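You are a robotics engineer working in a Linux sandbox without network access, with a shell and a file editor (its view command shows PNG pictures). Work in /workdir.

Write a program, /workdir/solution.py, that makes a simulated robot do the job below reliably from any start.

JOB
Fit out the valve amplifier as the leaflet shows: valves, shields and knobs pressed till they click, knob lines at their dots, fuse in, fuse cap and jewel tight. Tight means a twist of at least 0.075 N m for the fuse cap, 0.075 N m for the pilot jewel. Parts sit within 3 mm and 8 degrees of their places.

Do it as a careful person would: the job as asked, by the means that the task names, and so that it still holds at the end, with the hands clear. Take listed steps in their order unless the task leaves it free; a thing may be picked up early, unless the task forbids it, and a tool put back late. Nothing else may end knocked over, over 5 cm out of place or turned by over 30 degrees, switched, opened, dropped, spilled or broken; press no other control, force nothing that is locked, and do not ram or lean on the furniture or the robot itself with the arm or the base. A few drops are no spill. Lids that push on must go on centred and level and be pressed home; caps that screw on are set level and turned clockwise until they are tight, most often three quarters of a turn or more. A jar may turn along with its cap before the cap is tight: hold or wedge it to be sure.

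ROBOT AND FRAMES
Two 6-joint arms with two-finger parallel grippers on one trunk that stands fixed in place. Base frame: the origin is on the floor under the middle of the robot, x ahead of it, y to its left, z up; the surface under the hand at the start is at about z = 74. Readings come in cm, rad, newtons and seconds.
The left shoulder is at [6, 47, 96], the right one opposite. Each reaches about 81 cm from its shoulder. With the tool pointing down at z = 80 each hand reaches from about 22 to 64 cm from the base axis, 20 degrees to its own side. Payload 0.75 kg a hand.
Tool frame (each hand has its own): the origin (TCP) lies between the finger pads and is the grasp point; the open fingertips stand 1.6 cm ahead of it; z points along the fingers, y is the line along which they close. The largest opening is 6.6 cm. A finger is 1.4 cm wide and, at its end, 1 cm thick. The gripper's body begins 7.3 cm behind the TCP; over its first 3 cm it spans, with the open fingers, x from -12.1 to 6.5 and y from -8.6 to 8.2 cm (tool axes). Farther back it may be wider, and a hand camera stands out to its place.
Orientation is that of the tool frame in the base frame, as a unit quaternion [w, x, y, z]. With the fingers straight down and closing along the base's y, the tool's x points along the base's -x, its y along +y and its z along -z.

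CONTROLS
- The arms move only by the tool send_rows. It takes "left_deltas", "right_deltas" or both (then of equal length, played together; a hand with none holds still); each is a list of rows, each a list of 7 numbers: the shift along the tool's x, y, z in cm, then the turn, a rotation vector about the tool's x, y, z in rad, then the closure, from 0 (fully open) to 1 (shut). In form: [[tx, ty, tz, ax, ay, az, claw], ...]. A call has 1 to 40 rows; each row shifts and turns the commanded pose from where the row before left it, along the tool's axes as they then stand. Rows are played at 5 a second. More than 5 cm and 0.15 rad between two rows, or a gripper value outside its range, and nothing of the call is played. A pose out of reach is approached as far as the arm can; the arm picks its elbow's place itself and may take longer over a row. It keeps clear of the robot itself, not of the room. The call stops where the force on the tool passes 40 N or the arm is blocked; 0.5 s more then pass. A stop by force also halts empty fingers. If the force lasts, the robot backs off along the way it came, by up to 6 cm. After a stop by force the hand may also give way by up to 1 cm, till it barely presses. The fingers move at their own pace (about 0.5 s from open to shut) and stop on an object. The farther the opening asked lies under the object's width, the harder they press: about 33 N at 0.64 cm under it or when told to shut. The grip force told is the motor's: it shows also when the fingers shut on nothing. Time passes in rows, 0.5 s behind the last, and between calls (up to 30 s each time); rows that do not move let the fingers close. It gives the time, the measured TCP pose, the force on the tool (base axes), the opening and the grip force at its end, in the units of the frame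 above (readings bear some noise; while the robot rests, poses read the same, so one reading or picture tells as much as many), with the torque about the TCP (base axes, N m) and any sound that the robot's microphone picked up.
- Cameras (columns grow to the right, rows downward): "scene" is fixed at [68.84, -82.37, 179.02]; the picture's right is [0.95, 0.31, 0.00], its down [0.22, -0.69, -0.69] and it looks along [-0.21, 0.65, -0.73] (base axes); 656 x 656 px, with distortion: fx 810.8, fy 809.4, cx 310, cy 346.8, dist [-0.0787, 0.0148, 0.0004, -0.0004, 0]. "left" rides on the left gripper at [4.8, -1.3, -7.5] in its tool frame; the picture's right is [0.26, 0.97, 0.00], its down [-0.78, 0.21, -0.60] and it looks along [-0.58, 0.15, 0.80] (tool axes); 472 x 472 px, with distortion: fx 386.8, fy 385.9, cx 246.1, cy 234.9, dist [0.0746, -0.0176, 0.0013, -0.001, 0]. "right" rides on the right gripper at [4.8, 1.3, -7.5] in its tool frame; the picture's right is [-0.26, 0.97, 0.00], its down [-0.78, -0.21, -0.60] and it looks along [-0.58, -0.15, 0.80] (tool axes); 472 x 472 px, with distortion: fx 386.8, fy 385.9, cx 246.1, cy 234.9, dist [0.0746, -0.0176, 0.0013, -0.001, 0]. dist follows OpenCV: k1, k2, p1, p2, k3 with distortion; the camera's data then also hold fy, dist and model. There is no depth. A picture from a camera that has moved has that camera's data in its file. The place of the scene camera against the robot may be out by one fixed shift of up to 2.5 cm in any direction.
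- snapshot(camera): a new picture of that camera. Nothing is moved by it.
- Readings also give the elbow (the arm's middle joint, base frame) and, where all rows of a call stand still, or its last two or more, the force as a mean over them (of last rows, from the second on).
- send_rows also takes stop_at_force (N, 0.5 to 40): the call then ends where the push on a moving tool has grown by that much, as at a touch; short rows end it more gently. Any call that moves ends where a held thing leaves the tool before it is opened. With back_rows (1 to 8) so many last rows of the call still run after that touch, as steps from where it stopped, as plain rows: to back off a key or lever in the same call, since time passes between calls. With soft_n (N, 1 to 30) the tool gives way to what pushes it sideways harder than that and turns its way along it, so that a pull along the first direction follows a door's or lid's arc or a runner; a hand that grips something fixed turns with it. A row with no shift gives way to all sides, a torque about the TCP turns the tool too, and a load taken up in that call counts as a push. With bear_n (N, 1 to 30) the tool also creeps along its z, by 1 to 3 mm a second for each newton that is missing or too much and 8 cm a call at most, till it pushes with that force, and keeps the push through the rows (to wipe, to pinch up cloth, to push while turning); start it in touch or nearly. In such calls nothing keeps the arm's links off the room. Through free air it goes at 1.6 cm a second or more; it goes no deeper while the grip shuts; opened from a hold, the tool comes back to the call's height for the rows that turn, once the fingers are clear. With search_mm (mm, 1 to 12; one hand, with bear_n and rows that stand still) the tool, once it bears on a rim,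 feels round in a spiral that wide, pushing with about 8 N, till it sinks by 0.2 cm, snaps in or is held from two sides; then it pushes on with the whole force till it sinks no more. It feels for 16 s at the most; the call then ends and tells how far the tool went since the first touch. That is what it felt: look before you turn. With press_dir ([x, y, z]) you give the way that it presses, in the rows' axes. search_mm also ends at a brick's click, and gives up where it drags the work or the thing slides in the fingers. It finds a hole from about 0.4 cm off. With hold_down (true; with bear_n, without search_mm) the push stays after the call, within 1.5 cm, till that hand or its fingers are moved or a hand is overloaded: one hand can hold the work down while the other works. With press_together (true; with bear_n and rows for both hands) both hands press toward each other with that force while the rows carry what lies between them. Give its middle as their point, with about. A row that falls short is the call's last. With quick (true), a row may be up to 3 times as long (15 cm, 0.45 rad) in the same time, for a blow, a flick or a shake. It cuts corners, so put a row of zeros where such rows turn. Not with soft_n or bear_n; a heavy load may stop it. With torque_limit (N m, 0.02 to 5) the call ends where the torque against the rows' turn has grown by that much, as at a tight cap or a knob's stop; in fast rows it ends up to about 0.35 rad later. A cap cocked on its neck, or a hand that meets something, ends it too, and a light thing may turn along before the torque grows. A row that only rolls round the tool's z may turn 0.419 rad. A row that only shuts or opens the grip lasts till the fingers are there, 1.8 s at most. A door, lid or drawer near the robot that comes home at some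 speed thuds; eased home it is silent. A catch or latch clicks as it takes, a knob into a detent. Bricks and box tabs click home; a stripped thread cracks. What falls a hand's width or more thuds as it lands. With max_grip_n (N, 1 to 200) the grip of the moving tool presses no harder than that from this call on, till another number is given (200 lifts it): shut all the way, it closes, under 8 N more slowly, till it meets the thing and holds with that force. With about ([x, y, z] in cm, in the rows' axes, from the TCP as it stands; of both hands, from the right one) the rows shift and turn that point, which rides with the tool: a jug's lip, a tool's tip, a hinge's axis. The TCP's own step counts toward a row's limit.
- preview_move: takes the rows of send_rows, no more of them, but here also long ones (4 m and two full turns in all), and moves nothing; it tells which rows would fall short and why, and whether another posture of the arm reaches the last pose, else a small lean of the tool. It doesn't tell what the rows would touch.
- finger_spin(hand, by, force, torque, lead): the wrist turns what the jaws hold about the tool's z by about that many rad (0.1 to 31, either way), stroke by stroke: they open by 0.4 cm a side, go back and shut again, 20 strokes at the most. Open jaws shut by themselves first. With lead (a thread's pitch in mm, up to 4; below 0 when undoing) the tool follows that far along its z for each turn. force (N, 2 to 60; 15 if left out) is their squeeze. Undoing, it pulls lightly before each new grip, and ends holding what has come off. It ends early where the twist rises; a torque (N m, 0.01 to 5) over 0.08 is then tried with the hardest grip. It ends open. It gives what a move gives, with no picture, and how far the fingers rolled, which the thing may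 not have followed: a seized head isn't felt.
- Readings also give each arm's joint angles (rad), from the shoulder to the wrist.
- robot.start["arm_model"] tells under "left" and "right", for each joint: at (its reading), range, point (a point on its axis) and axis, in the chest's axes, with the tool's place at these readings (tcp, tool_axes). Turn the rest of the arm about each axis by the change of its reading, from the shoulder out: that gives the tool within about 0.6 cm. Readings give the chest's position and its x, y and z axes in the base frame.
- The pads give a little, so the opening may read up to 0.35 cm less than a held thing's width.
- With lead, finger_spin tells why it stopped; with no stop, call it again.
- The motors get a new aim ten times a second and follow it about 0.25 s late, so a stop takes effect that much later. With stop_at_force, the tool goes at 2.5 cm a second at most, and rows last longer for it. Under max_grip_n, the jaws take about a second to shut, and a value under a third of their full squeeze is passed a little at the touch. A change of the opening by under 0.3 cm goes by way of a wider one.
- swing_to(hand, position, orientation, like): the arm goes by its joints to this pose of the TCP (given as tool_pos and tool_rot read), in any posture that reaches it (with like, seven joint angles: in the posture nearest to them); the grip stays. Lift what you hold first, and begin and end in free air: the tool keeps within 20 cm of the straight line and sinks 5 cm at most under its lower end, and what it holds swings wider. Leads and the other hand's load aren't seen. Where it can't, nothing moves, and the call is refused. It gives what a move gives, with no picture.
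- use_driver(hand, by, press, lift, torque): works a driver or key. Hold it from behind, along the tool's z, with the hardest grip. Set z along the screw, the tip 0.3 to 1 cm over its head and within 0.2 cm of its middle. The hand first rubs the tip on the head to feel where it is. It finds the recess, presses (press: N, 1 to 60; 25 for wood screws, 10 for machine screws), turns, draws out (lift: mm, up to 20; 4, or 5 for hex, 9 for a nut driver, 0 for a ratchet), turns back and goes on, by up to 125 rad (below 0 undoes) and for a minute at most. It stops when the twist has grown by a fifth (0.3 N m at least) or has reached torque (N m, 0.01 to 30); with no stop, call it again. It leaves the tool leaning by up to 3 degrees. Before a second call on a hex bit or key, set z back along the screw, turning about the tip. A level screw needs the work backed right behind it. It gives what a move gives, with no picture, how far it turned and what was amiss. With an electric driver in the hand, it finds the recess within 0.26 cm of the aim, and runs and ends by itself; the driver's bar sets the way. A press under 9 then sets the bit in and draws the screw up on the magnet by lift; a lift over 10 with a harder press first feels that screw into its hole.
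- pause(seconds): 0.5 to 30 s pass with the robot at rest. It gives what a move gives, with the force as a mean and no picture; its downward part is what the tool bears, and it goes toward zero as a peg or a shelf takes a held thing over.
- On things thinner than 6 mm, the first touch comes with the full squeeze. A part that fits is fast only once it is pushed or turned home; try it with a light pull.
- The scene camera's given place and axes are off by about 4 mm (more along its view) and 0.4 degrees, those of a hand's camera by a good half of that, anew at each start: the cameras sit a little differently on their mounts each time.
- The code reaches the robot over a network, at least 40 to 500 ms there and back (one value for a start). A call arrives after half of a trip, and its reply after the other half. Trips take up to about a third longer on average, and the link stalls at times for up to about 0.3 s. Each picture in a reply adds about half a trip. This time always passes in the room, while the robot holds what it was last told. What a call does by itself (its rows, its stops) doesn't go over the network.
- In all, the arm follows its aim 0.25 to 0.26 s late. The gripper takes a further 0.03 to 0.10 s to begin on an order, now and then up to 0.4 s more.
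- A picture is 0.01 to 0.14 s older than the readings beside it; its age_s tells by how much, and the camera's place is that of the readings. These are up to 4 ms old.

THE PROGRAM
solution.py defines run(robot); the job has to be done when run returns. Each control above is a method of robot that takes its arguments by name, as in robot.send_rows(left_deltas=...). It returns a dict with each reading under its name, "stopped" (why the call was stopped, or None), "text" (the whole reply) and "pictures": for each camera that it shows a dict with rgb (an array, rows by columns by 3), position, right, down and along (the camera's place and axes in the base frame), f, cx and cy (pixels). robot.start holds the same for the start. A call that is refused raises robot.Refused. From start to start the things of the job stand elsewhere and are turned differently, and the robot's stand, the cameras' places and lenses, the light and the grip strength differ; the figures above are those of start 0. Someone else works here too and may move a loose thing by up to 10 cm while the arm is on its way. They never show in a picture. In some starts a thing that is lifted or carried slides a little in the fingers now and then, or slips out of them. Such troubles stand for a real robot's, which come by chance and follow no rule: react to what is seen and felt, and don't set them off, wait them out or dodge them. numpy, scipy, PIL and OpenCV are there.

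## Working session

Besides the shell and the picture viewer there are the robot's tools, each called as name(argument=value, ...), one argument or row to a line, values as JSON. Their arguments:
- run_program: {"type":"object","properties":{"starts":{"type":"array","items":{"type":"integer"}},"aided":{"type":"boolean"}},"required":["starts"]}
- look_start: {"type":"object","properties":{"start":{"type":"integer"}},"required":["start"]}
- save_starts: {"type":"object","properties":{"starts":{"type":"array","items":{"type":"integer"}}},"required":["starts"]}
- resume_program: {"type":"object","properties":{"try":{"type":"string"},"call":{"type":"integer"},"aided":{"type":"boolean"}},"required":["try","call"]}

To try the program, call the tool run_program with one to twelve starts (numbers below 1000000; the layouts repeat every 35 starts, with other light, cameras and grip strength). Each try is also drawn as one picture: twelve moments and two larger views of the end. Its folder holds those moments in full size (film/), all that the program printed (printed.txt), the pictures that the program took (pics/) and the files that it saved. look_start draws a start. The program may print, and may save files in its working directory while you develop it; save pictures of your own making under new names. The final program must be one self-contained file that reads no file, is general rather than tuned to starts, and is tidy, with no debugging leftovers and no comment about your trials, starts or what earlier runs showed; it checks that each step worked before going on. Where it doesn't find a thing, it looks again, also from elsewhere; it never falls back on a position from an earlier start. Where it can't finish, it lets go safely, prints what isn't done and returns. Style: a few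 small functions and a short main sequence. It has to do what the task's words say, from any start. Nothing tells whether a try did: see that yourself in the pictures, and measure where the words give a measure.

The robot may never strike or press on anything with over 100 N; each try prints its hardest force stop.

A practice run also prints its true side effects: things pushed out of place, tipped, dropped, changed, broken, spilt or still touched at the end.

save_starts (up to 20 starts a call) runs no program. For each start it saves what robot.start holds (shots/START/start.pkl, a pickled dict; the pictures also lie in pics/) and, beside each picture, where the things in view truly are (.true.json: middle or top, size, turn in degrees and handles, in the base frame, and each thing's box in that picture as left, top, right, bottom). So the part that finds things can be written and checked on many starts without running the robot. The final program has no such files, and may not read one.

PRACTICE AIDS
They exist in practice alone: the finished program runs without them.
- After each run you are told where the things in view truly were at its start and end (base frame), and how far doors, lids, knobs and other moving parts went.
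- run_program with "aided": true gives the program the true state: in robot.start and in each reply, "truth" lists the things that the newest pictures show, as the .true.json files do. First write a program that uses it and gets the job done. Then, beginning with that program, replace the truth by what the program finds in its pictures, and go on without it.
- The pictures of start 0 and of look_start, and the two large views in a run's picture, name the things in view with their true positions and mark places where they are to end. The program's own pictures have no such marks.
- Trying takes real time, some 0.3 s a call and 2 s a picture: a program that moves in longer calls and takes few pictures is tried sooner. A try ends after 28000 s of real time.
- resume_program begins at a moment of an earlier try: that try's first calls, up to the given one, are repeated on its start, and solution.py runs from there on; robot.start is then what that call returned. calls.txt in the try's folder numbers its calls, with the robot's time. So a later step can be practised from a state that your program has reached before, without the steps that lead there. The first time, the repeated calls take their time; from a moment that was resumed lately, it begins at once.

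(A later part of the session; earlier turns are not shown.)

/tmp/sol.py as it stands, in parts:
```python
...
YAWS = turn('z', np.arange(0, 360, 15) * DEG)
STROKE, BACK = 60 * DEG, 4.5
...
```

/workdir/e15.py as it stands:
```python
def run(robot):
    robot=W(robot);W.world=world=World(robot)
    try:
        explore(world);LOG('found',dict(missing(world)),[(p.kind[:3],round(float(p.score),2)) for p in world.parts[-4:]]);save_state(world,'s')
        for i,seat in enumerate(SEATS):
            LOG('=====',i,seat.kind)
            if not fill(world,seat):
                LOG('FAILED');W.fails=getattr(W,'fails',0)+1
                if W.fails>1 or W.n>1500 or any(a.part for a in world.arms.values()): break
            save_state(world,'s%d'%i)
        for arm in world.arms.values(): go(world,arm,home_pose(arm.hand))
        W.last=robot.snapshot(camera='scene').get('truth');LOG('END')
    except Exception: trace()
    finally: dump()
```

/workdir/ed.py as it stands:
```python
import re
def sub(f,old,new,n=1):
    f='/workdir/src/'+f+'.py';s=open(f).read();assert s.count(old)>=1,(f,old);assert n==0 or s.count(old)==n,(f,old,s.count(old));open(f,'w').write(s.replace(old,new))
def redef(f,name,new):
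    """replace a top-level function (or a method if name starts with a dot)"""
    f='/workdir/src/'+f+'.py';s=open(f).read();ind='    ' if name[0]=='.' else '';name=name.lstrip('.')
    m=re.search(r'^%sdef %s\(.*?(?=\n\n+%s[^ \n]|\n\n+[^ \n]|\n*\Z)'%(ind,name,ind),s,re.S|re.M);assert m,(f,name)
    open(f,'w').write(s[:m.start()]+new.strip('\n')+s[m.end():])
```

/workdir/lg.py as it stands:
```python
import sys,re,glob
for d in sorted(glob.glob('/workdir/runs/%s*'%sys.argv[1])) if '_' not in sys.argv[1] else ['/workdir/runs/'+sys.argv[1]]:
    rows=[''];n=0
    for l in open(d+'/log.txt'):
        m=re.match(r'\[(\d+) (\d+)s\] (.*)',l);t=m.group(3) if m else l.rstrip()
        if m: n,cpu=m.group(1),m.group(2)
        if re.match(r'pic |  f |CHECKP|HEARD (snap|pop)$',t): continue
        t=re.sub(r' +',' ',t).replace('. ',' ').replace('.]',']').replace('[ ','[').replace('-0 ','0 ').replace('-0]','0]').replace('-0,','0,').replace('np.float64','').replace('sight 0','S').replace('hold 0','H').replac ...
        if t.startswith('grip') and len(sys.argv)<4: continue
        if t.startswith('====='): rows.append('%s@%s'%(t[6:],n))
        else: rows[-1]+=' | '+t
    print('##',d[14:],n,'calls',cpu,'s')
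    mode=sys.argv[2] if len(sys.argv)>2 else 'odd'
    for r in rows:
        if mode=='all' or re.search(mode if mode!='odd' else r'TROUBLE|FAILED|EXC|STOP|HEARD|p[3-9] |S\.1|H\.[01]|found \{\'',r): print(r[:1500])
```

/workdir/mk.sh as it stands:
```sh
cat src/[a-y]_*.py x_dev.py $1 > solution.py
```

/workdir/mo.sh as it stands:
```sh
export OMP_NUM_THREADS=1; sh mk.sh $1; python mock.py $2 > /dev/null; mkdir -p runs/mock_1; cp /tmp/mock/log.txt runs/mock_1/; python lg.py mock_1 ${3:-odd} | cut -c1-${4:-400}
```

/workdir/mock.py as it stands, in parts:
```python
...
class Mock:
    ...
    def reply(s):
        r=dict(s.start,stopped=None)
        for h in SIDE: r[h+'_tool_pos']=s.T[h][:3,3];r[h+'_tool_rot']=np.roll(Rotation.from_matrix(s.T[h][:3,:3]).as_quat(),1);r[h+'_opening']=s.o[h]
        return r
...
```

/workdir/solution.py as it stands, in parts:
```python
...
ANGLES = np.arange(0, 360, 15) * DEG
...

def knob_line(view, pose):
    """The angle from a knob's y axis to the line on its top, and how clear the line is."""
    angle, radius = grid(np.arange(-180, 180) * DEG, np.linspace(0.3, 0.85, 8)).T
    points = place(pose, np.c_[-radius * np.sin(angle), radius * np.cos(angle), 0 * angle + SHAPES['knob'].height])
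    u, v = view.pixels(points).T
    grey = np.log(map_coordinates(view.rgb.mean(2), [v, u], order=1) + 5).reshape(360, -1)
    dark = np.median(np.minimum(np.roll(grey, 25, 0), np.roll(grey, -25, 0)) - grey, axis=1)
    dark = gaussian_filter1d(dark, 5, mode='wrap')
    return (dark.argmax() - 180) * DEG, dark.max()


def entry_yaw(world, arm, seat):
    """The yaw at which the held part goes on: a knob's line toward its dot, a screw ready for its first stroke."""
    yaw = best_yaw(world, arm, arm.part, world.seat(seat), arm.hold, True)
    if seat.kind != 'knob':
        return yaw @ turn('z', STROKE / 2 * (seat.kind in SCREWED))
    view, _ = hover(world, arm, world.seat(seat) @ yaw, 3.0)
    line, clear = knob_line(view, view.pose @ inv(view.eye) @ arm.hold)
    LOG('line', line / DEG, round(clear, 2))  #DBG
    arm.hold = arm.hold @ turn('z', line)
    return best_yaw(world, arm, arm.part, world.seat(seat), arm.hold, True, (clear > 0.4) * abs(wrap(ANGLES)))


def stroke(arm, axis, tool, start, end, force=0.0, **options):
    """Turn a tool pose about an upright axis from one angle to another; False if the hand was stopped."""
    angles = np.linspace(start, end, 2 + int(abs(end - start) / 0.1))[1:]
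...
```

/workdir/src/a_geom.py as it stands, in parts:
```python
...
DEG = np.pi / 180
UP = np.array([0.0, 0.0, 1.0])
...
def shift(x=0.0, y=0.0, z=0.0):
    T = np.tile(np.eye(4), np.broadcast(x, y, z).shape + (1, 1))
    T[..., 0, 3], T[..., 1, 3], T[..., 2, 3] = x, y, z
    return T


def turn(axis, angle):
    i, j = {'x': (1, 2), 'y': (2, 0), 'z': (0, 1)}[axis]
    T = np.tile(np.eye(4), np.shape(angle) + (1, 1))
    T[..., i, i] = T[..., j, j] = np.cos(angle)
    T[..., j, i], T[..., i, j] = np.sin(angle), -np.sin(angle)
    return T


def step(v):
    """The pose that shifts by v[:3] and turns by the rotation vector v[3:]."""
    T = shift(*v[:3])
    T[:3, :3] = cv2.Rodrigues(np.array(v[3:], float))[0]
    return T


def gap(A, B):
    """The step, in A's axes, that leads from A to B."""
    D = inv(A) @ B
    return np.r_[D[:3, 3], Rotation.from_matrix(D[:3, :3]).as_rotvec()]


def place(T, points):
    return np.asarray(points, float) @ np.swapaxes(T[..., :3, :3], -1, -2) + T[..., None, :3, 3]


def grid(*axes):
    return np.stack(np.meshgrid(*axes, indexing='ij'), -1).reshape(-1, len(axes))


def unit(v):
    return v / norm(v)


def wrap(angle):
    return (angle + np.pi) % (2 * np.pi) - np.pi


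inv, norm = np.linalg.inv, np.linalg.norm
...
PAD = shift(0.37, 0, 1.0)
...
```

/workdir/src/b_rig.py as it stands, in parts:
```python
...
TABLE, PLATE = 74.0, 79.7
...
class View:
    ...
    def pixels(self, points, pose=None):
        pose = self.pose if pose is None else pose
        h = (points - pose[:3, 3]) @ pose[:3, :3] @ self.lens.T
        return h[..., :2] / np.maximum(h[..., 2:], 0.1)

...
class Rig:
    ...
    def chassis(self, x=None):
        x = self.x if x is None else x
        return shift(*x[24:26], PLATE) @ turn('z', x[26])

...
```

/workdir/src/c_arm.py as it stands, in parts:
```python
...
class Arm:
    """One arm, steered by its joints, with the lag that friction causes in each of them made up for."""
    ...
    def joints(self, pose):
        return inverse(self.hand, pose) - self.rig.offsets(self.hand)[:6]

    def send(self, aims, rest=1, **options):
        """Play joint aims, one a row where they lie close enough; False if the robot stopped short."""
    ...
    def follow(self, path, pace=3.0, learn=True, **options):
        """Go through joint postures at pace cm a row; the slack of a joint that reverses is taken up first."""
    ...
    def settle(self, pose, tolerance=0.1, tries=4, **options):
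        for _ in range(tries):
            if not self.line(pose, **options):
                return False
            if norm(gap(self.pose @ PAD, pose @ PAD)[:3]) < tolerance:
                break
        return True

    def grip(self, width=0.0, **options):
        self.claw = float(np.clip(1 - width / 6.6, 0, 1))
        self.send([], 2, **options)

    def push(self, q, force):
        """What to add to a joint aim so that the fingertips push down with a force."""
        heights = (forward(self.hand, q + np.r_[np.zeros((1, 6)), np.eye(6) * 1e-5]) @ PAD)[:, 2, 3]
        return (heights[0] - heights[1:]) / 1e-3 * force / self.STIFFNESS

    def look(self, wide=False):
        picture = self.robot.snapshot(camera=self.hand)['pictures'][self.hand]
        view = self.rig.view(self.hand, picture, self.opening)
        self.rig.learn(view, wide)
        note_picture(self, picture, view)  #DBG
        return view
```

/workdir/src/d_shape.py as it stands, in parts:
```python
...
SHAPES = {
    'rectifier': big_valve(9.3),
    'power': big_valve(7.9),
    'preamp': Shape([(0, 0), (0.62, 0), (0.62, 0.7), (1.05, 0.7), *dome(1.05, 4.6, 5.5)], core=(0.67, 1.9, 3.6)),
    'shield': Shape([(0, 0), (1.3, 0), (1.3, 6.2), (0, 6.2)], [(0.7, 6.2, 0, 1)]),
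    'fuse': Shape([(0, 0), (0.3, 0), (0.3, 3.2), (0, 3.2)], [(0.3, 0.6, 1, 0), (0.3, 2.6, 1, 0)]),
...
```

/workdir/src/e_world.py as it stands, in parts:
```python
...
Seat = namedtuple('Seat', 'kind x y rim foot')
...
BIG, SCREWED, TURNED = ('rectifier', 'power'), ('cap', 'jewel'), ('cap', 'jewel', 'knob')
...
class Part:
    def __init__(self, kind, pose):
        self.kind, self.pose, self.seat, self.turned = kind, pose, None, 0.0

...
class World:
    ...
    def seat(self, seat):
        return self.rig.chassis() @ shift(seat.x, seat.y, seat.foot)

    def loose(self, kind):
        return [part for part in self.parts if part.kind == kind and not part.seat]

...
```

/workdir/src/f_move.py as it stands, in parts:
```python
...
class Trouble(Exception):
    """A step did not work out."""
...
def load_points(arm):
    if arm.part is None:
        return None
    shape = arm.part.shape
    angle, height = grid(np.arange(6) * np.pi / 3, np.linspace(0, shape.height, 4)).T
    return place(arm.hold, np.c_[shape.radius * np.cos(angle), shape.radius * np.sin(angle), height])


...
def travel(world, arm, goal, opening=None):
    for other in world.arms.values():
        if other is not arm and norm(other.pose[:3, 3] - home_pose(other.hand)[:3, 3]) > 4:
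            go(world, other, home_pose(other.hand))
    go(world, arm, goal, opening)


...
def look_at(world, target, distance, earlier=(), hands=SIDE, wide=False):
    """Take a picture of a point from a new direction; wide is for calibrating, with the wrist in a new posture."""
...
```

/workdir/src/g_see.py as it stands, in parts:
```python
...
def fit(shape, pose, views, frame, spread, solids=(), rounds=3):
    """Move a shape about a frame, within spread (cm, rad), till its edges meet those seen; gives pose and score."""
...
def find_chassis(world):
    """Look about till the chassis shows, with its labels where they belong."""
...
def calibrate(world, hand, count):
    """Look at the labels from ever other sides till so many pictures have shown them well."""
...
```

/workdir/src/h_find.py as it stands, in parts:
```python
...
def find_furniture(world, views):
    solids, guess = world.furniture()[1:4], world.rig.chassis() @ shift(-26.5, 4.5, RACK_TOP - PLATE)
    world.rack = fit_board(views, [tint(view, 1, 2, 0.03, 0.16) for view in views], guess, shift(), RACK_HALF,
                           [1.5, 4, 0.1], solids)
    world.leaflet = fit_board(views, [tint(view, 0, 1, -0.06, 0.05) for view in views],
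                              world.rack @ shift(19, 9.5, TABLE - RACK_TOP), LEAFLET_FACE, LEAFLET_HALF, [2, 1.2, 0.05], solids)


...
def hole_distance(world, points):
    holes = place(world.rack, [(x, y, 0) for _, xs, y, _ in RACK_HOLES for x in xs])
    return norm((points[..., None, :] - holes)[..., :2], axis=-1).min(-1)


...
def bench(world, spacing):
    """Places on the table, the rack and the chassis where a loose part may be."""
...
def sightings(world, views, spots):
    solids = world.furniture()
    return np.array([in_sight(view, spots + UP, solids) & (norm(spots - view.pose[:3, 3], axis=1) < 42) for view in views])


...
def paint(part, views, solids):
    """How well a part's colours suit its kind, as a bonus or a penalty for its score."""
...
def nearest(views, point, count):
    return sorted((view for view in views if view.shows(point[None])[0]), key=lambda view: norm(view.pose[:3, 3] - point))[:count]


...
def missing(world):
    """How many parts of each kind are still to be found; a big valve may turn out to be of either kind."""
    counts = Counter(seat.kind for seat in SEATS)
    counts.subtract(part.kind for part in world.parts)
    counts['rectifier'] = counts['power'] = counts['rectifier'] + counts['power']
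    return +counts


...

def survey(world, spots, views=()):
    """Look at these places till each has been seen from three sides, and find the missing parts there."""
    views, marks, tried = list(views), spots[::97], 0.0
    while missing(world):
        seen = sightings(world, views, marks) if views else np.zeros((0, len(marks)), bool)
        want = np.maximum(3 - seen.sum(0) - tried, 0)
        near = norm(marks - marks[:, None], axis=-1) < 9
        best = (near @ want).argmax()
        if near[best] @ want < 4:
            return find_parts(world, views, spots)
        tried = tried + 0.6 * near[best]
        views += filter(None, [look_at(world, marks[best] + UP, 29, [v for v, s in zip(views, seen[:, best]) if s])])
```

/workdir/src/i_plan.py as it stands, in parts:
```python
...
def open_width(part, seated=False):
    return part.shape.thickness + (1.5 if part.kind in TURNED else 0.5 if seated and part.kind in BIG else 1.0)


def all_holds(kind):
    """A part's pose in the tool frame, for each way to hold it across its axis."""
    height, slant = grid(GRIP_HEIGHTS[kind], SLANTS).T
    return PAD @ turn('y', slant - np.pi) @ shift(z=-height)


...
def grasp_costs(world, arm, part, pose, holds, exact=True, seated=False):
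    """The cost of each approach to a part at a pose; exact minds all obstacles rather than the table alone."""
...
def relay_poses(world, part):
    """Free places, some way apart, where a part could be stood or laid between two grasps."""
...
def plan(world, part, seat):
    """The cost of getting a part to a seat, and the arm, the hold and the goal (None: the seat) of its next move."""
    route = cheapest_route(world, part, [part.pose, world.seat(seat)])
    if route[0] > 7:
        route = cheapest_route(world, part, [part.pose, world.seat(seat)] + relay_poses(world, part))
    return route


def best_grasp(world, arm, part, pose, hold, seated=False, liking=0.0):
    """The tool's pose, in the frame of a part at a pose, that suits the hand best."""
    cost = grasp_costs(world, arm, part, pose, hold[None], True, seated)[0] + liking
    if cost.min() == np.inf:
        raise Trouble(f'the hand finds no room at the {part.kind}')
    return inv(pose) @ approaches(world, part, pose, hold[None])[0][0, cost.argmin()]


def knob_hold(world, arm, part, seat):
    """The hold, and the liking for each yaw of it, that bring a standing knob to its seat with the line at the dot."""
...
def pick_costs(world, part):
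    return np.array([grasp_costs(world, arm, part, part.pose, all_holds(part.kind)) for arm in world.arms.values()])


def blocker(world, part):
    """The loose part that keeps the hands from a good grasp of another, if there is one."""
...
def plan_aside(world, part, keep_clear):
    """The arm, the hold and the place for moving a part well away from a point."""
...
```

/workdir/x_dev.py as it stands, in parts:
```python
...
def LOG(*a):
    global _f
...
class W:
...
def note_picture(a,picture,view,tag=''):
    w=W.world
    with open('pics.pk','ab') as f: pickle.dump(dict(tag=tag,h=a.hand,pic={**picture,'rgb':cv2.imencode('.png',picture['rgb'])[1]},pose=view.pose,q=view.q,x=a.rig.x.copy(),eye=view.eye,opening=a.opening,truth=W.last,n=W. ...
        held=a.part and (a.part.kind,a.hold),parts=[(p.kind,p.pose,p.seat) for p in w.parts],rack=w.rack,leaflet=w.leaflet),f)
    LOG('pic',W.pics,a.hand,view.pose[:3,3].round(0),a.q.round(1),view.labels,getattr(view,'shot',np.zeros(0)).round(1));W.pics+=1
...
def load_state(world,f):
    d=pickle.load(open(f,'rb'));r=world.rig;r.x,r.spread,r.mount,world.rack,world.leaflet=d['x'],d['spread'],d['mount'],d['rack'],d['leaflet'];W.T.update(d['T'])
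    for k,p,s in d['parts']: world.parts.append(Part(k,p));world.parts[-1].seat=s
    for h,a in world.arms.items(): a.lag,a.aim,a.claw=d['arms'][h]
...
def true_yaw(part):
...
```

```bash
cd /workdir && export OMP_NUM_THREADS=1 && cat > src/j_hand.py <<'E'


# ---------------------------------------------------------------- picking up and setting down

def lose(world, part, where):
    world.parts.remove(part)
    world.lost_at = where


def sight(world, arm, part, tool):
    """Hover before a grasp and correct the part's pose by the hand's own picture; tells how far it was off."""
    travel(world, arm, tool @ shift(z=-BACK), open_width(part))
    view, before = arm.look(), copy(part)
    score = refit(world, part, [view.moved(arm.pose @ arm.rig.eye(arm.hand))], 0.35)
    LOG('sight %.2f' % score, ((part.middle - before.middle) * 10).round(), miss(world, part))  #DBG
    if score < 0.15:
        lose(world, part, before.middle)
        raise Trouble(f'the {part.kind} is no longer where it was')
    return max(norm(part.middle - before.middle), 2 * norm(gap(before.pose, part.pose)[3:]))


def gripped(tool, pose):
    """The pose, in the tool frame, that a part takes as the fingers shut on it."""
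    hold = inv(tool) @ pose
    foot, axis = hold[:3, 3], hold[:3, 2]
    touch = foot + axis * (axis @ (PAD[:3, 3] - foot))
    swing = step(np.r_[0, 0, 0, np.cross(axis, unit(axis * [1, 0, 1]))])
    return shift(*touch * [1, 0, 1]) @ swing @ shift(*-touch) @ hold


def pick(world, arm, part, hold, liking=0.0):
    for _ in range(3):
        grasp = best_grasp(world, arm, part, part.pose, hold, liking=liking)
        if sight(world, arm, part, part.pose @ grasp) < 0.5:
            break
    if not (arm.line(part.pose @ grasp @ shift(z=-1.5)) and arm.settle(part.pose @ grasp, 0.12, 3)):
        raise Trouble('the hand met something')
    arm.grip(max_grip_n=200)
    start = arm.pose
    LOG('grip', arm.opening, 'skew %d'%(np.arcsin((inv(start)@part.pose)[1,2])/DEG), (gap(part.pose @ grasp, start)[:3] * 10).round())  #DBG
    arm.part, arm.hold = part, gripped(start, part.pose)
    if not arm.holding:
        let_go(arm)
        lose(world, part, part.middle)
        raise Trouble(f'the fingers missed the {part.kind}')
    part.pose = None
    if not arm.line(shift(z=LIFT) @ start, 0.6):
        raise Trouble(f'the {part.kind} did not come up')


def let_go(arm):
    """Open the fingers and draw them back from their part."""
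    arm.grip(open_width(arm.part, arm.part.seat))
    arm.part = None
    arm.line(arm.pose @ shift(z=-BACK))


def hover(world, arm, pose, height):
    """Carry the part above a pose and measure its hold; gives the view and the tool pose that takes it there."""
    travel(world, arm, shift(z=height) @ pose @ inv(arm.hold))
    view, shape, eye = arm.look(), arm.part.shape, arm.rig.eye(arm.hand)
    if not arm.holding:
        raise Trouble(f'the {arm.part.kind} slipped out of the fingers')
    before=arm.hold  #DBG
    near = fit(shape, arm.hold, [view.moved(eye)], PAD, [0.15, 0.03, 0.15, 0, 0.02, 0])
    far = fit(shape, arm.hold, [view.moved(eye)], PAD, [0.45, 0.03, 0.45, 0, 0.1, 0], rounds=5)
    arm.hold, score = far if far[1] > near[1] + 0.1 else near
    LOG('hold %.2f' % score, (gap(PAD, arm.hold@inv(before)@PAD) * [10, 10, 10, 57, 57, 57])[[0,2,4]].round(), miss(world, arm.part, view.pose @ inv(eye) @ arm.hold, True), 'L%d'%view.labels)  #DBG
    return view, arm.pose @ eye @ inv(view.pose) @ pose @ inv(arm.hold)


def lower(arm, tool, rim, gentle, firm):
    """Feel the way down to a pose, pushing gently at a rim that high above it and firmly once past that.

    Gives how far the foot of the held part ends from its place."""
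    lag, force = np.where(np.arange(6) == 1, arm.lag[1], 0.5 * (arm.aim - arm.q)), 0.0
    miss = ((arm.pose - tool) @ arm.hold)[:3, 3]
    for _ in range(30):
        height = miss[2]
        if height > rim:
            lag = lag + np.clip(0.6 * (arm.joints(shift(z=height) @ tool) - arm.q), -0.004, 0.004)
        q = arm.joints(shift(z=height - 0.25) @ tool)
        moved = arm.send([q + lag + arm.push(q, np.maximum(force - 3 * Arm.SUPPLE, 0))])
        miss = ((arm.pose - tool) @ arm.hold)[:3, 3]
        LOG('  f', force, (miss * 10).round(1), 'F', np.round(arm.reply[arm.hand + '_contact_force']), arm.heard)  #DBG
        force += 3.0 * (height - miss[2] < 0.1)
        if not moved or arm.clicked or force > np.interp(rim - miss[2], [0.05, 0.3], [gentle, firm]) or (
                norm(miss[:2]) > 0.7 or miss[2] < -0.5):
            break
    arm.send([arm.q + np.where(np.arange(6) == 1, arm.lag[1], 0.5 * lag)])
    return miss


def set_down(world, arm, poses):
    """Put the held part down at the best of these poses, leaning if the hand has no room otherwise."""
    part, leans = arm.part, np.arange(-30, 31, 7.5) * DEG
    holds = PAD @ turn('y', leans) @ inv(PAD) @ arm.hold
    costs = np.array([grasp_costs(world, arm, part, pose, holds) for pose in poses])
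    costs += (3 if part.kind in SQUAT else 40) * abs(leans)[:, None]
    if costs.min() == np.inf:
        raise Trouble(f'the hand finds no room to put down the {part.kind}')
    spot, lean, yaw = np.unravel_index(costs.argmin(), costs.shape)
    pose = poses[spot] @ YAWS[yaw]
    leaning = pose @ inv(holds[lean]) @ arm.hold
    level, lowest = (place(T @ inv(arm.hold), load_points(arm))[:, 2].min() for T in (pose, leaning))
    LOG('down', place(inv(world.rack), pose[None, :3, 3])[0].round(), 'lean %d' % (leans[lean] / DEG))  #DBG
    _, tool = hover(world, arm, shift(z=level - lowest) @ leaning, LIFT)
    arm.settle(shift(z=0.5) @ tool, 0.15, 2)
    arm.heard = ''
    if lower(arm, tool, 0.0, 3, 3)[2] > 0.7:
        raise Trouble(f'something is in the way of the {part.kind}')
    part.pose = shift(*(arm.pose @ arm.hold - pose)[:2, 3]) @ pose
    let_go(arm)


def empty_hands(world):
    """Set down what a hand still holds, and note what has fallen out of one."""
    for arm in world.arms.values():
        arm.send([], 2)
        if arm.holding and not arm.part.seat:
            set_down(world, arm, relay_poses(world, arm.part))
        elif arm.part is not None:
            if not arm.part.seat:
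                lose(world, arm.part, arm.pose[:3, 3])
            let_go(arm)
E
cat > src/k_seat.py <<'E'


# ---------------------------------------------------------------- fitting the parts

PUSHES = {'rectifier': (9, 21), 'power': (9, 21), 'preamp': (12, 21), 'shield': (6, 15), 'knob': (6, 15)}  # N
SPOTS = grid(*[np.arange(-12, 13) * 0.03] * 2, [0])  # where a seat may be, about where it is thought to be
THREAD, TIGHT = 17 * STROKE, 0.17  # the turn that a thread allows; the torque, in N m, that is beyond doubt


def entry_yaw(world, arm, seat):
    """The yaw at which the held part goes on: a knob's line toward its dot, a screw ready for its first stroke."""
    def best(liking=0.0):
        return best_grasp(world, arm, arm.part, world.seat(seat), arm.hold, True, liking) @ arm.hold

    if seat.kind != 'knob':
        return best() @ turn('z', STROKE / 2 * (seat.kind in SCREWED))
    view, _ = hover(world, arm, world.seat(seat) @ best(5 * abs(wrap(ANGLES))), 2.5)
    line, clear = knob_line(view, view.pose @ inv(view.eye) @ arm.hold)
    LOG('line %d %.2f' % (line / DEG, clear))  #DBG
    arm.hold = arm.hold @ turn('z', line * (clear > 0.4))
    return best(5 * abs(wrap(ANGLES)) + 2 * (ANGLES > 0))


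def stroke(arm, axis, tool, start, end, force=0.0, **options):
    """Turn a tool pose about an upright axis from one angle to another; False if the hand was stopped."""
    angles = np.linspace(start, end, 2 + int(abs(end - start) / 0.1))[1:]
    path = arm.joints(axis @ turn('z', angles) @ inv(axis) @ tool)
    return arm.follow([q + arm.push(q, force) for q in path], 1.5, False, **options)


def thread_caught(arm, axis):
    """Give a cap its first stroke and try it with a light pull."""
    stroke(arm, axis, arm.pose, 0.0, -STROKE, 3.0)
    aim, height = arm.aim, arm.pose[2, 3]
    arm.send([arm.joints(shift(z=0.4) @ arm.pose) + arm.lag[0] * (np.arange(6) == 1) - arm.push(arm.q, 3.0)], 2)
    risen = arm.pose[2, 3] - height
    LOG('pull %.2f' % risen)  #DBG
    arm.send([aim])
    return risen < 0.25 and arm.holding


def insert(world, arm, seat):
    """Bring the held part over its seat and push it in; if it lands on the rim, try the likeliest other spot."""
    part, rim, yaw = arm.part, seat.rim - seat.foot, entry_yaw(world, arm, seat)
    over, arm.heard = SHAPES['preamp'].height + 0.2 if seat.kind == 'shield' else rim, ''
    odds, height, drift, astray = np.exp(-(norm(SPOTS, axis=1) / 0.19) ** 2), rim, np.zeros(3), 0
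    for k in range(24):
        if k % 8 == 0 or height < rim - 0.3:
            _, tool = hover(world, arm, world.seat(seat) @ yaw, over + 0.9)
            arm.settle(shift(z=over + 0.4) @ tool, 0.07, 3)
        spot = SPOTS[(np.exp(-(norm(SPOTS - SPOTS[:, None], axis=-1) / 0.09) ** 2) @ odds).argmax()] - drift
        aim = shift(*spot) @ tool
        arm.line(shift(z=rim + 0.4) @ aim, 0.6)
        arm.settle(shift(z=rim + 0.35) @ aim, 0.06, 3)
        x, y, height = lower(arm, aim, rim, *PUSHES.get(seat.kind, (3, 3)))
        LOG('peck', k, '%.0f,%.0f,%.0f' % (10 * (spot[0] + x), 10 * (spot[1] + y), 10 * height), arm.heard)  #DBG
        if arm.clicked or (seat.kind == 'fuse' and height < 0.6) or (
                seat.kind in SCREWED and height < rim - 0.15 and thread_caught(arm, world.seat(seat))):
            part.pose, part.seat = world.seat(seat), seat
            return let_go(arm)
        odds *= 1 - 0.85 * np.exp(-(norm(SPOTS - spot - [x, y, 0], axis=1) / 0.08) ** 2)
        drift, astray = 0.6 * drift + 0.4 * np.clip([x, y, 0], -0.2, 0.2), astray + (height < rim - 0.5)
        if not (arm.holding and arm.line(shift(z=rim + 0.4 - height) @ arm.pose, 0.6)) or astray > 3:
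            break
    raise Trouble(f'the {part.kind} did not go in')


def take_hold(world, part):
    """The arm that best turns a seated part, brought before it, and the tool's pose in the middle of a stroke."""
    holds = all_holds(part.kind)
    holds = holds[holds[:, 2, 2] < -0.35]
    costs = np.array([grasp_costs(world, arm, part, part.pose, holds, True, True) for arm in world.arms.values()])
    costs = costs + maximum_filter1d(costs, 3, mode='wrap').clip(max=50)
    if costs.min() == np.inf:
        raise Trouble(f'no room to turn the {part.kind}')
    hand, hold, yaw = np.unravel_index(costs.argmin(), costs.shape)
    arm, tool = list(world.arms.values())[hand], part.pose @ YAWS[yaw] @ inv(holds[hold])
    travel(world, arm, tool @ shift(z=-BACK), open_width(part))
    drift = arm.pose @ arm.rig.eye(arm.hand) @ inv(arm.look().pose)
    if not arm.line(drift @ tool):
        raise Trouble('the hand met something')
    arm.part, arm.hold, arm.heard = part, holds[hold], 'snap'
    return arm, drift @ part.pose, drift @ tool


def twist(arm, axis, tool, angle, squeeze=200):
    """Grip a seated part and turn it by one stroke; gives the torque that it held against that."""
    now = inv(axis) @ arm.pose @ inv(tool) @ axis
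    stroke(arm, axis, tool, np.arctan2(now[1, 0], now[0, 0]), -angle / 2)
    arm.settle(axis @ turn('z', -angle / 2) @ inv(axis) @ tool, 0.1, 3)
    arm.grip(max_grip_n=squeeze)
    if not arm.holding:
        raise Trouble(f'the fingers missed the {arm.part.kind}')
    before=arm.pose  #DBG
    stroke(arm, axis, tool, -angle / 2, angle / 2, 3.0, rest=2)
    torque = arm.reply[arm.hand + '_wrist_torque'][2]
    p1,o1=arm.pose,arm.opening  #DBG
    if not arm.clicked:
        press_again(arm, axis @ turn('z', angle / 2) @ inv(axis) @ tool)
    arm.grip(open_width(arm.part))
    W.tw.append('%d:%d%s' % (norm(gap(before, p1)[3:]) / DEG, 100*(torque - arm.reply[arm.hand + '_wrist_torque'][2]), '' if o1>1.5 else 'X'))  #DBG
    return torque - arm.reply[arm.hand + '_wrist_torque'][2]


def press_again(arm, tool):
    """Seat a knob that has popped off its catch."""
    for lift in (0.0, 0.3, 0.5):
        arm.settle(shift(z=lift) @ tool, 0.1, 2)
        lower(arm, tool, 1.0, 15, 15)
        LOG('again', lift, arm.heard)  #DBG
        if arm.clicked:
            return
    arm.line(shift(z=LIFT) @ tool, 0.6)
    arm.part.seat = arm.part.pose = None
    raise Trouble('the knob came off')


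def tighten(world, part):
    """Screw a cap down in long strokes, then in short ones till it holds against the fingers."""
    arm, axis, tool = take_hold(world, part)
    torques = [0.0, 0.0]
    while len(torques) < 34:
        angle = STROKE if part.turned < THREAD else STROKE / 2
        torques.append(twist(arm, axis, tool, -angle))
        part.turned += angle
        if part.turned > THREAD and np.median(torques[-3:]) > TIGHT:
            LOG('twists', *W.tw); W.tw = []  #DBG
            return let_go(arm)
    LOG('twists', *W.tw); W.tw = []  #DBG
    raise Trouble(f'the {part.kind} does not come tight')


def point_at_dot(world, part):
    views = []
    for _ in range(6):
        views = [look_at(world, part.middle, 18, views)]
        if views[0] is None:
            break
        line, clear = knob_line(views[0], fit(part.shape, part.pose, views, part.pose, [0.1, 0.1, 0.05, 0, 0, 0])[0])
        LOG('dot %.0f %.2f' % (line / DEG, clear), views[-1].labels, true_yaw(part))  #DBG
        if clear > 0.4 and abs(line) < 4.5 * DEG:
            return
        if clear > 0.4:
            arm, axis, tool = take_hold(world, part)
            count = 1 + int(abs(line) / (35 * DEG))
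            for _ in range(count):
                twist(arm, axis, tool, -line / count, 12)
            LOG('twists', *W.tw, arm.heard); W.tw = []  #DBG
            let_go(arm)
    raise Trouble('the knob does not point at its dot')
E
cat > src/m_main.py <<'E'


# ---------------------------------------------------------------- the job

def explore(world):
    views = find_chassis(world)[-1:] + calibrate(world, 'right', 5) + calibrate(world, 'left', 4)
    for x, y in ((-26, 14), (-30, 0), (-20, 20), (-26, -8)):
        views += filter(None, [look_at(world, (world.rig.chassis() @ shift(x, y, -4))[:3, 3], 30)])
    find_furniture(world, views)
    spots = bench(world, 0.33)
    survey(world, spots[spots[:, 2] < PLATE], 29, views)


def check_chassis(world):
    """Find the chassis anew, since work on it may have shifted it."""
    rig, before = world.rig, world.rig.chassis()
    rig.spread[24:, 24:] += np.diag([0.6, 0.6, 0.04]) ** 2
    view = look_at(world, (before @ shift(-2, -4))[:3, 3], 25, (), ['right'], True)
    if not (view and view.labels):
        rig.spread[24:, 24:] += np.diag([3, 3, 0.2]) ** 2
        find_chassis(world)
    LOG('chassis', (gap(before, rig.chassis()) * [10, 10, 10, 57, 57, 57])[[0, 1, 5]].round(1))  #DBG
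    for part in world.parts:
        if part.seat:
            part.pose = world.seat(part.seat)


def search(world):
    """Look for missing parts, first about the place where one was last seen and then everywhere."""
    spots = bench(world, 0.33)
    if world.lost_at is not None:
        survey(world, spots[norm((spots - world.lost_at)[:, :2], axis=1) < 13], 24)
    survey(world, spots, 22)
    world.lost_at = None
    LOG('searched', dict(missing(world)), [(p.kind, round(p.score, 2), miss(world, p)) for p in world.parts[-2:]])  #DBG


def choose_part(world, seat):
    """The loose part that is easiest to get into a seat, with whatever stood in its way moved aside."""
    if not world.loose(seat.kind):
        raise Trouble(f'no loose {seat.kind} was found')
    part = min(world.loose(seat.kind), key=lambda part: pick_costs(world, part).min())
    for _ in range(3):
        other = blocker(world, part)
        if other:
            LOG('aside', other.kind)  #DBG
            arm, hold, stop = plan_aside(world, other, part.middle)
            pick(world, arm, other, hold)
            set_down(world, arm, [stop])
    return part


def fetch(world, seat):
    """Get a part of the right kind into a seat, by way of other places and the other hand if need be."""
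    part = choose_part(world, seat)
    for _ in range(5):
        cost, arm, hold, stop = plan(world, part, seat)
        if cost == np.inf:
            raise Trouble(f'no way to take the {part.kind} to its seat')
        upright_knob = stop is None and part.kind == 'knob' and part.pose[2, 2] > 0.5
        pick(world, arm, part, *knob_hold(world, arm, part, seat) if upright_knob else [hold])
        if stop is None:
            return insert(world, arm, seat)
        set_down(world, arm, [stop])
    raise Trouble(f'the {part.kind} did not get to its seat')


def fill(world, seat):
    """Fit one part, starting afresh after a mishap; False if it can't be done."""
    for attempt in range(5):
        try:
            if attempt:
                empty_hands(world)
                check_chassis(world)
            if missing(world) and (world.lost_at is not None or not world.loose(seat.kind)):
                search(world)
            if not world.seated(seat):
                fetch(world, seat)
            if seat.kind in SCREWED:
                tighten(world, world.seated(seat))
                check_chassis(world)
            if seat.kind == 'knob':
                point_at_dot(world, world.seated(seat))
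            return True
        except Trouble as trouble:
            print(f'{trouble}; trying again')
            LOG('TROUBLE', trouble)  #DBG
            if 'no way to' in str(trouble) or W.n > 1900: break  #DBG
    return False
E
python - <<'E'
from ed import *
sub('e_world','''    def loose(self, kind):''','''    def seated(self, seat):
        return next((part for part in self.parts if part.seat == seat), None)

    def loose(self, kind):''')
redef('h_find','refit','''
def knob_line(view, pose):
    """The angle from a knob's y axis to the line on its top, and how clear the line is."""
    angle, radius = grid(np.arange(-180, 180) * DEG, np.linspace(0.3, 0.85, 8)).T
    points = place(pose, np.c_[-radius * np.sin(angle), radius * np.cos(angle), 0 * angle + SHAPES['knob'].height])
    u, v = view.pixels(points).T
    grey = np.log(map_coordinates(view.rgb.mean(2), [v, u], order=1) + 5).reshape(360, -1)
    dark = np.median(np.minimum(np.roll(grey, 25, 0), np.roll(grey, -25, 0)) - grey, axis=1)
    dark = gaussian_filter1d(dark, 5, mode='wrap')
    return (dark.argmax() - 180) * DEG, dark.max()


def refit(world, part, views, spread=0.3):
    """Bring a resting part's pose into line with the pictures; tells how sure they make it."""
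    views, solids = nearest(views, part.middle, 6), world.solids(part)
    if not views:
        return 0.0
    swing = part.lying * spread / part.shape.height ** 0.5
    part.pose, score = fit(part.shape, part.pose, views, shift(*part.middle), [spread, spread, 0.08, 0, 0, swing], solids)
    if part.kind == 'knob' and part.pose[2, 2] > 0.5:
        line, clear = max((knob_line(view, part.pose) for view in views), key=lambda found: found[1])
        part.pose = part.pose @ turn('z', line * (clear > 0.2))
    unusual = part.pose[2, 2] < 0.5 and part.kind not in (*BIG, 'knob')
    return score + paint(part, views, solids) - 0.06 * unusual + 0.05 * (hole_distance(world, part.pose[:3, 3]) < 0.5)
''')
sub('h_find',"def survey(world, spots, views=()):","def survey(world, spots, distance, views=()):")
sub('h_find',"look_at(world, marks[best] + UP, 29, ","look_at(world, marks[best] + UP, distance, ")
sub('h_find',"(norm(spots - view.pose[:3, 3], axis=1) < 42) for view in views])","(norm(spots - view.pose[:3, 3], axis=1) < 42) for view in views])")
s=open('x_dev.py').read().replace("for k,p,s in d['parts']: world.parts.append(Part(k,p));world.parts[-1].seat=s","for k,p,s,*t in d['parts']: world.parts.append(Part(k,p));world.parts[-1].seat=Seat(*s) if s else None;world.parts[-1].score=0").replace("(p.kind,p.pose,p.seat)","(p.kind,p.pose,p.seat and tuple(p.seat))")
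open('x_dev.py','w').write(s)
E
sed -n 1,60p mock.py; time sh mo.sh e15.py 1 all 300
```

```text
"""Kinematic stand-in for the robot: catches crashes before a real run."""
import pickle,sys,os,numpy as np
os.makedirs('/tmp/mock',exist_ok=True);src=open('/workdir/solution.py').read();os.chdir('/tmp/mock');os.system('rm -f pics.pk')
G={};exec(compile(src,'solution.py','exec'),G);globals().update({k:v for k,v in G.items() if k[0]!='_'})
import glob,json
class Mock:
    class Refused(Exception): pass
    def __init__(s,n):
        s.start=pickle.load(open(f'/workdir/shots/{n}/start.pkl','rb'));s.T={h:read_pose(s.start,h) for h in SIDE};s.o={h:6.6 for h in SIDE}
        s.start['truth']=sum([json.load(open(f))['things'] for f in glob.glob(f'/workdir/shots/{n}/pics/*.true.json')],[])
        s.m={h:inv(s.T[h])@camera_pose(s.start['pictures'][h]) for h in SIDE};s.n=0
    def reply(s):
        r=dict(s.start,stopped=None)
        for h in SIDE: r[h+'_tool_pos']=s.T[h][:3,3];r[h+'_tool_rot']=np.roll(Rotation.from_matrix(s.T[h][:3,:3]).as_quat(),1);r[h+'_opening']=s.o[h]
        return r
    def send_rows(s,**k):
        w=G['W'].world;out={};T0=dict(s.T)
        for h in SIDE:
            for r in k.get(h+'_deltas',[]):
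                assert norm(r[:3])<=5 and norm(r[3:6])<=.15,r
                s.T[h]=s.T[h]@step(r[:6]);s.o[h]=6.6*(1-r[6]);a=w.arms[h]
                if r[6]==1:
                    p=a.part or min((p for p in w.parts if p.pose is not None),key=lambda p:norm(p.middle-s.T[h][:3,3]));s.o[h]=p.shape.thickness-.1
        f=sys._getframe()
        while f and f.f_code.co_name!='lower': f=f.f_back
        if f and f.f_locals['miss'][2]<.5 and f.f_locals['firm']>3: out['heard']='snap'
        if f and f.f_locals['miss'][2]<0.1: s.T=T0
        if k.get('torque_limit'):
            s.n+=1
            if s.n%8>4: out['stopped']='the torque'
        return dict(s.reply(),**out)
    def snapshot(s,camera):
        C=s.T[camera]@s.m[camera];return dict(s.reply(),pictures={camera:dict(s.start['pictures'][camera],position=C[:3,3],right=C[:3,0],down=C[:3,1],along=C[:3,2])})
if __name__=='__main__':
    run=glob.glob(f'/workdir/runs/02[23]_start{sys.argv[1]}')[0];m=Mock(int(sys.argv[1]));ch=[t for t in m.start['truth'] if 'chassis' in t['name']][0]
    *P,rack,leaf=pickle.load(open(run+'/found.pkl','rb'))
    G['find_board']=lambda *a:(1,np.r_[ch['centre'][:2],ch['yaw']*DEG]);G['Rig'].learn=lambda s,v,*a:setattr(v,'labels',9) or 9
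    def ff(w,v): w.rack,w.leaflet=rack,leaf
    def fp(w,*a):
        if not w.parts: w.parts=[G['Part'](*p) for p in P]
        for p in w.parts: p.score=1
    G['find_furniture'],G['find_parts']=ff,fp;G['fit']=lambda s,pose,*a,**k:(pose,.6);G['paint']=lambda *a:0;G['knob_line']=lambda *a:(np.random.choice([0,0,1.5]),1)
    tc=G['thread_caught'];G['thread_caught']=lambda *a:tc(*a) or True
    G['Arm'].LAG*=0;G['Arm'].LAG_PLAY*=0
    G['run'](m);print(open('log.txt').read())
## mock_1 1525 calls 93 s
 | found {} [('kno', 1.0), ('kno', 1.0), ('kno', 1.0), ('shi', 1.0)]
0 rectifier@53 | 6.3 l30/6.3>r15/6.3 | S.60 [0 0 0] e7,-1,0 t0/0 | down [3 -18 -2] lean 0 | H.60 [0 0 0] L9 | 3.2 r15/6.3 | S.60 [0 0 0] | H.60 [0 0 0] L9 | p0 0,0,2 snapsnap
1 power@97 | 6.3 l0/6.2>r30/4.2 | S.60 [0 0 0] e6,1,-1 t0/0 | down [-16 2 -2] lean 0 | H.60 [0 0 0] L9 | 3.8 r30/4.2 | S.60 [0 0 0] | H.60 [0 0 0] L9 | p0 0,0,2 snapsnap
2 power@142 | 4.5 r38/6.2 | S.65 [0 0 0] e6,0,-2 t0/0 | H.60 [0 0 0] L9 | p0 0,0,2 snapsnap
3 preamp@165 | 3.0 r15/3.0 | S.65 [0 0 0] e6,1,2 t0/0 | H.60 [0 0 0] L9 | p0 0,0,1 snapsnap
4 preamp@187 | 2.9 r8/3.9 | S.65 [0 0 0] e6,-1,-1 t0/0 | H.60 [0 0 0] L9 | p0 0,0,1 snapsnap
5 preamp@209 | 2.9 r15/3.0 | S.65 [0 0 0] e6,0,1 t0/0 | H.60 [0 0 0] L9 | p0 0,0,1 snapsnap
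6 shield@231 | 4.3 r38/3.4 | S.60 [0 0 0] e5,1,-1 t0/0 | H.60 [0 0 0] L9 | p0 0,0,2 snapsnap
7 shield@252 | 3.2 r22/3.4 | S.60 [0 0 0] e5,-1,2 t0/0 | H.60 [0 0 0] L9 | p0 0,0,2 snapsnap
8 shield@274 | 3.3 r22/4.4 | S.60 [0 0 0] e7,-1,-1 t0/0 | H.60 [0 0 0] L9 | p0 0,0,2 snapsnap
9 fuse@296 | 4.2 r0/2.6 | S.65 [0 0 0] e5,-1,0 t0/0 | H.60 [0 0 0] L9 | p0 0,0,0 
10 cap@325 | 5.1 r30/1.2 | S.60 [0 0 0] | H.60 [0 0 0] L9 | p0 0,0,-1  | pull 0.92 | twists 60:0 60:0 60:0 60:0 60:0 60:0 60:0 60:0 60:0 60:0 60:0 60:0 60:0 60:0 60:0 60:0 60:0 30:0 30:0 30:0 30:0 30:0 30:0 30:0 30:0 30:0 30:0 30:0 30:0 30:0 30:0 30:0 | TROUBLE the cap does not come tight | chassis 
real	1m33.501s
user	1m31.944s
sys	0m1.672s
```

```bash
cd /workdir && export OMP_NUM_THREADS=1 && python - <<'E'
s=open('mock.py').read()
s=s.replace("r[h+'_opening']=s.o[h]\n","r[h+'_opening']=s.o[h];r[h+'_wrist_torque']=[0,0,.3*(s.o[h]<2.3)]\n")
open('mock.py','w').write(s)
E
time sh mo.sh e15.py 1 'cap|jewel|knob|EXC' 420
```

```text
## mock_1 892 calls 107 s
10 cap@325 | 5.1 r30/1.2 | S.60 [0 0 0] | H.60 [0 0 0] L9 | p0 0,0,-1  | pull 0.92 | twists 60:30 60:30 60:30 60:30 60:30 60:30 60:30 60:30 60:30 60:30 60:30 60:30 60:30 60:30 60:30 60:30 60:30 | chassis [0 0 0]
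11 jewel@482 | 3.7 r0/0.9 | S.60 [0 0 0] | H.60 [0 0 0] L9 | p0 0,0,1  | pull 0.74 | twists 59:30 59:30 59:30 59:30 59:30 59:30 59:30 59:30 59:30 59:30 59:30 59:30 59:30 59:30 59:30 59:30 59:30 | chassis [0 0 0]
12 knob@603 | 2.8 r0/1.1 | S.60 [0 0 0] e4,-3,2 t0/0 | H.60 [0 0 0] L9 | line 0 1.00 | H.60 [0 0 0] L9 | p0 0,0,1 snapsnap | dot 86 1.00 9  | twists 28:30 28:30 28:30 snap | dot 0 1.00 9 
13 knob@656 | 3.1 r0/1.1 | S.60 [0 0 0] e3,-1,0 t0/0 | H.60 [0 0 0] L9 | line 0 1.00 | H.60 [0 0 0] L9 | p0 0,0,1 snapsnap | dot 86 1.00 9  | twists 28:30 28:30 28:30 snap | dot 86 1.00 9  | twists 28:30 28:30 28:30 snap | dot 86 1.00 9  | twists 28:30 28:30 28:30 snap | dot 0 1.00 9 
14 knob@757 | 3.3 r0/1.1 | S.60 [0 0 0] e3,-1,-1 t0/0 | H.60 [0 0 0] L9 | line 0 1.00 | H.60 [0 0 0] L9 | p0 0,0,1 snapsnap | dot 86 1.00 9  | twists 28:30 28:30 28:30 snap | dot 0 1.00 9 
15 knob@810 | 10.9 r-90/1.1L>r45/1.1 | S.60 [0 0 0] e4,1,0 t90/87 | down [3 -12 1] lean 0 | H.60 [0 0 0] L9 | 6.7 r45/1.1 | S.60 [0 0 0] | H.60 [0 0 0] L9 | line 85 1.00 | H.60 [0 0 0] L9 | p0 0,0,1 snapsnap | dot 0 1.00 9 
16 knob@860 | 4.1 r0/1.1 | S.60 [0 0 0] e5,0,-3 t0/0 | H.60 [0 0 0] L9 | line 0 1.00 | H.60 [0 0 0] L9 | p0 0,0,1 snapsnap | dot 0 1.00 9  | EXC W.last=robot.snapshot(camera='scene').get('truth');LOG('END') File "solution.py", line 1614, in g r=f(**kw);W.n+=1;s.note(r) File "/workdir/mock.py", line 33, in snapshot C=s.T[camera]@s.m[camera];return dict(s.reply(),pictures={camera:dict(s.start['pictures'][camera],positi
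real	1m46.582s
user	1m45.539s
sys	0m1.350s
```

```bash
cd /workdir && python - <<'E'
from ed import *
sub('e_world',"self.turned = kind, pose, None, 0.0","self.strokes = kind, pose, None, 0")
sub('k_seat',"THREAD, TIGHT = 17 * STROKE, 0.17  # the turn that a thread allows; the torque, in N m, that is beyond doubt","THREAD, TIGHT = 17, 0.17  # full strokes that a thread is long; the torque, in N m, that is beyond the joints' friction")
sub('k_seat','''        angle = STROKE if part.turned < THREAD else STROKE / 2
        torques.append(twist(arm, axis, tool, -angle))
        part.turned += angle
        if part.turned > THREAD''','''        torques.append(twist(arm, axis, tool, -STROKE if part.strokes < THREAD else -STROKE / 2))
        part.strokes += 1
        if part.strokes > THREAD''')
E
sh mk.sh e15.py; python -c "import ast;ast.parse(open('solution.py').read())"
```

```text
(no output)
```

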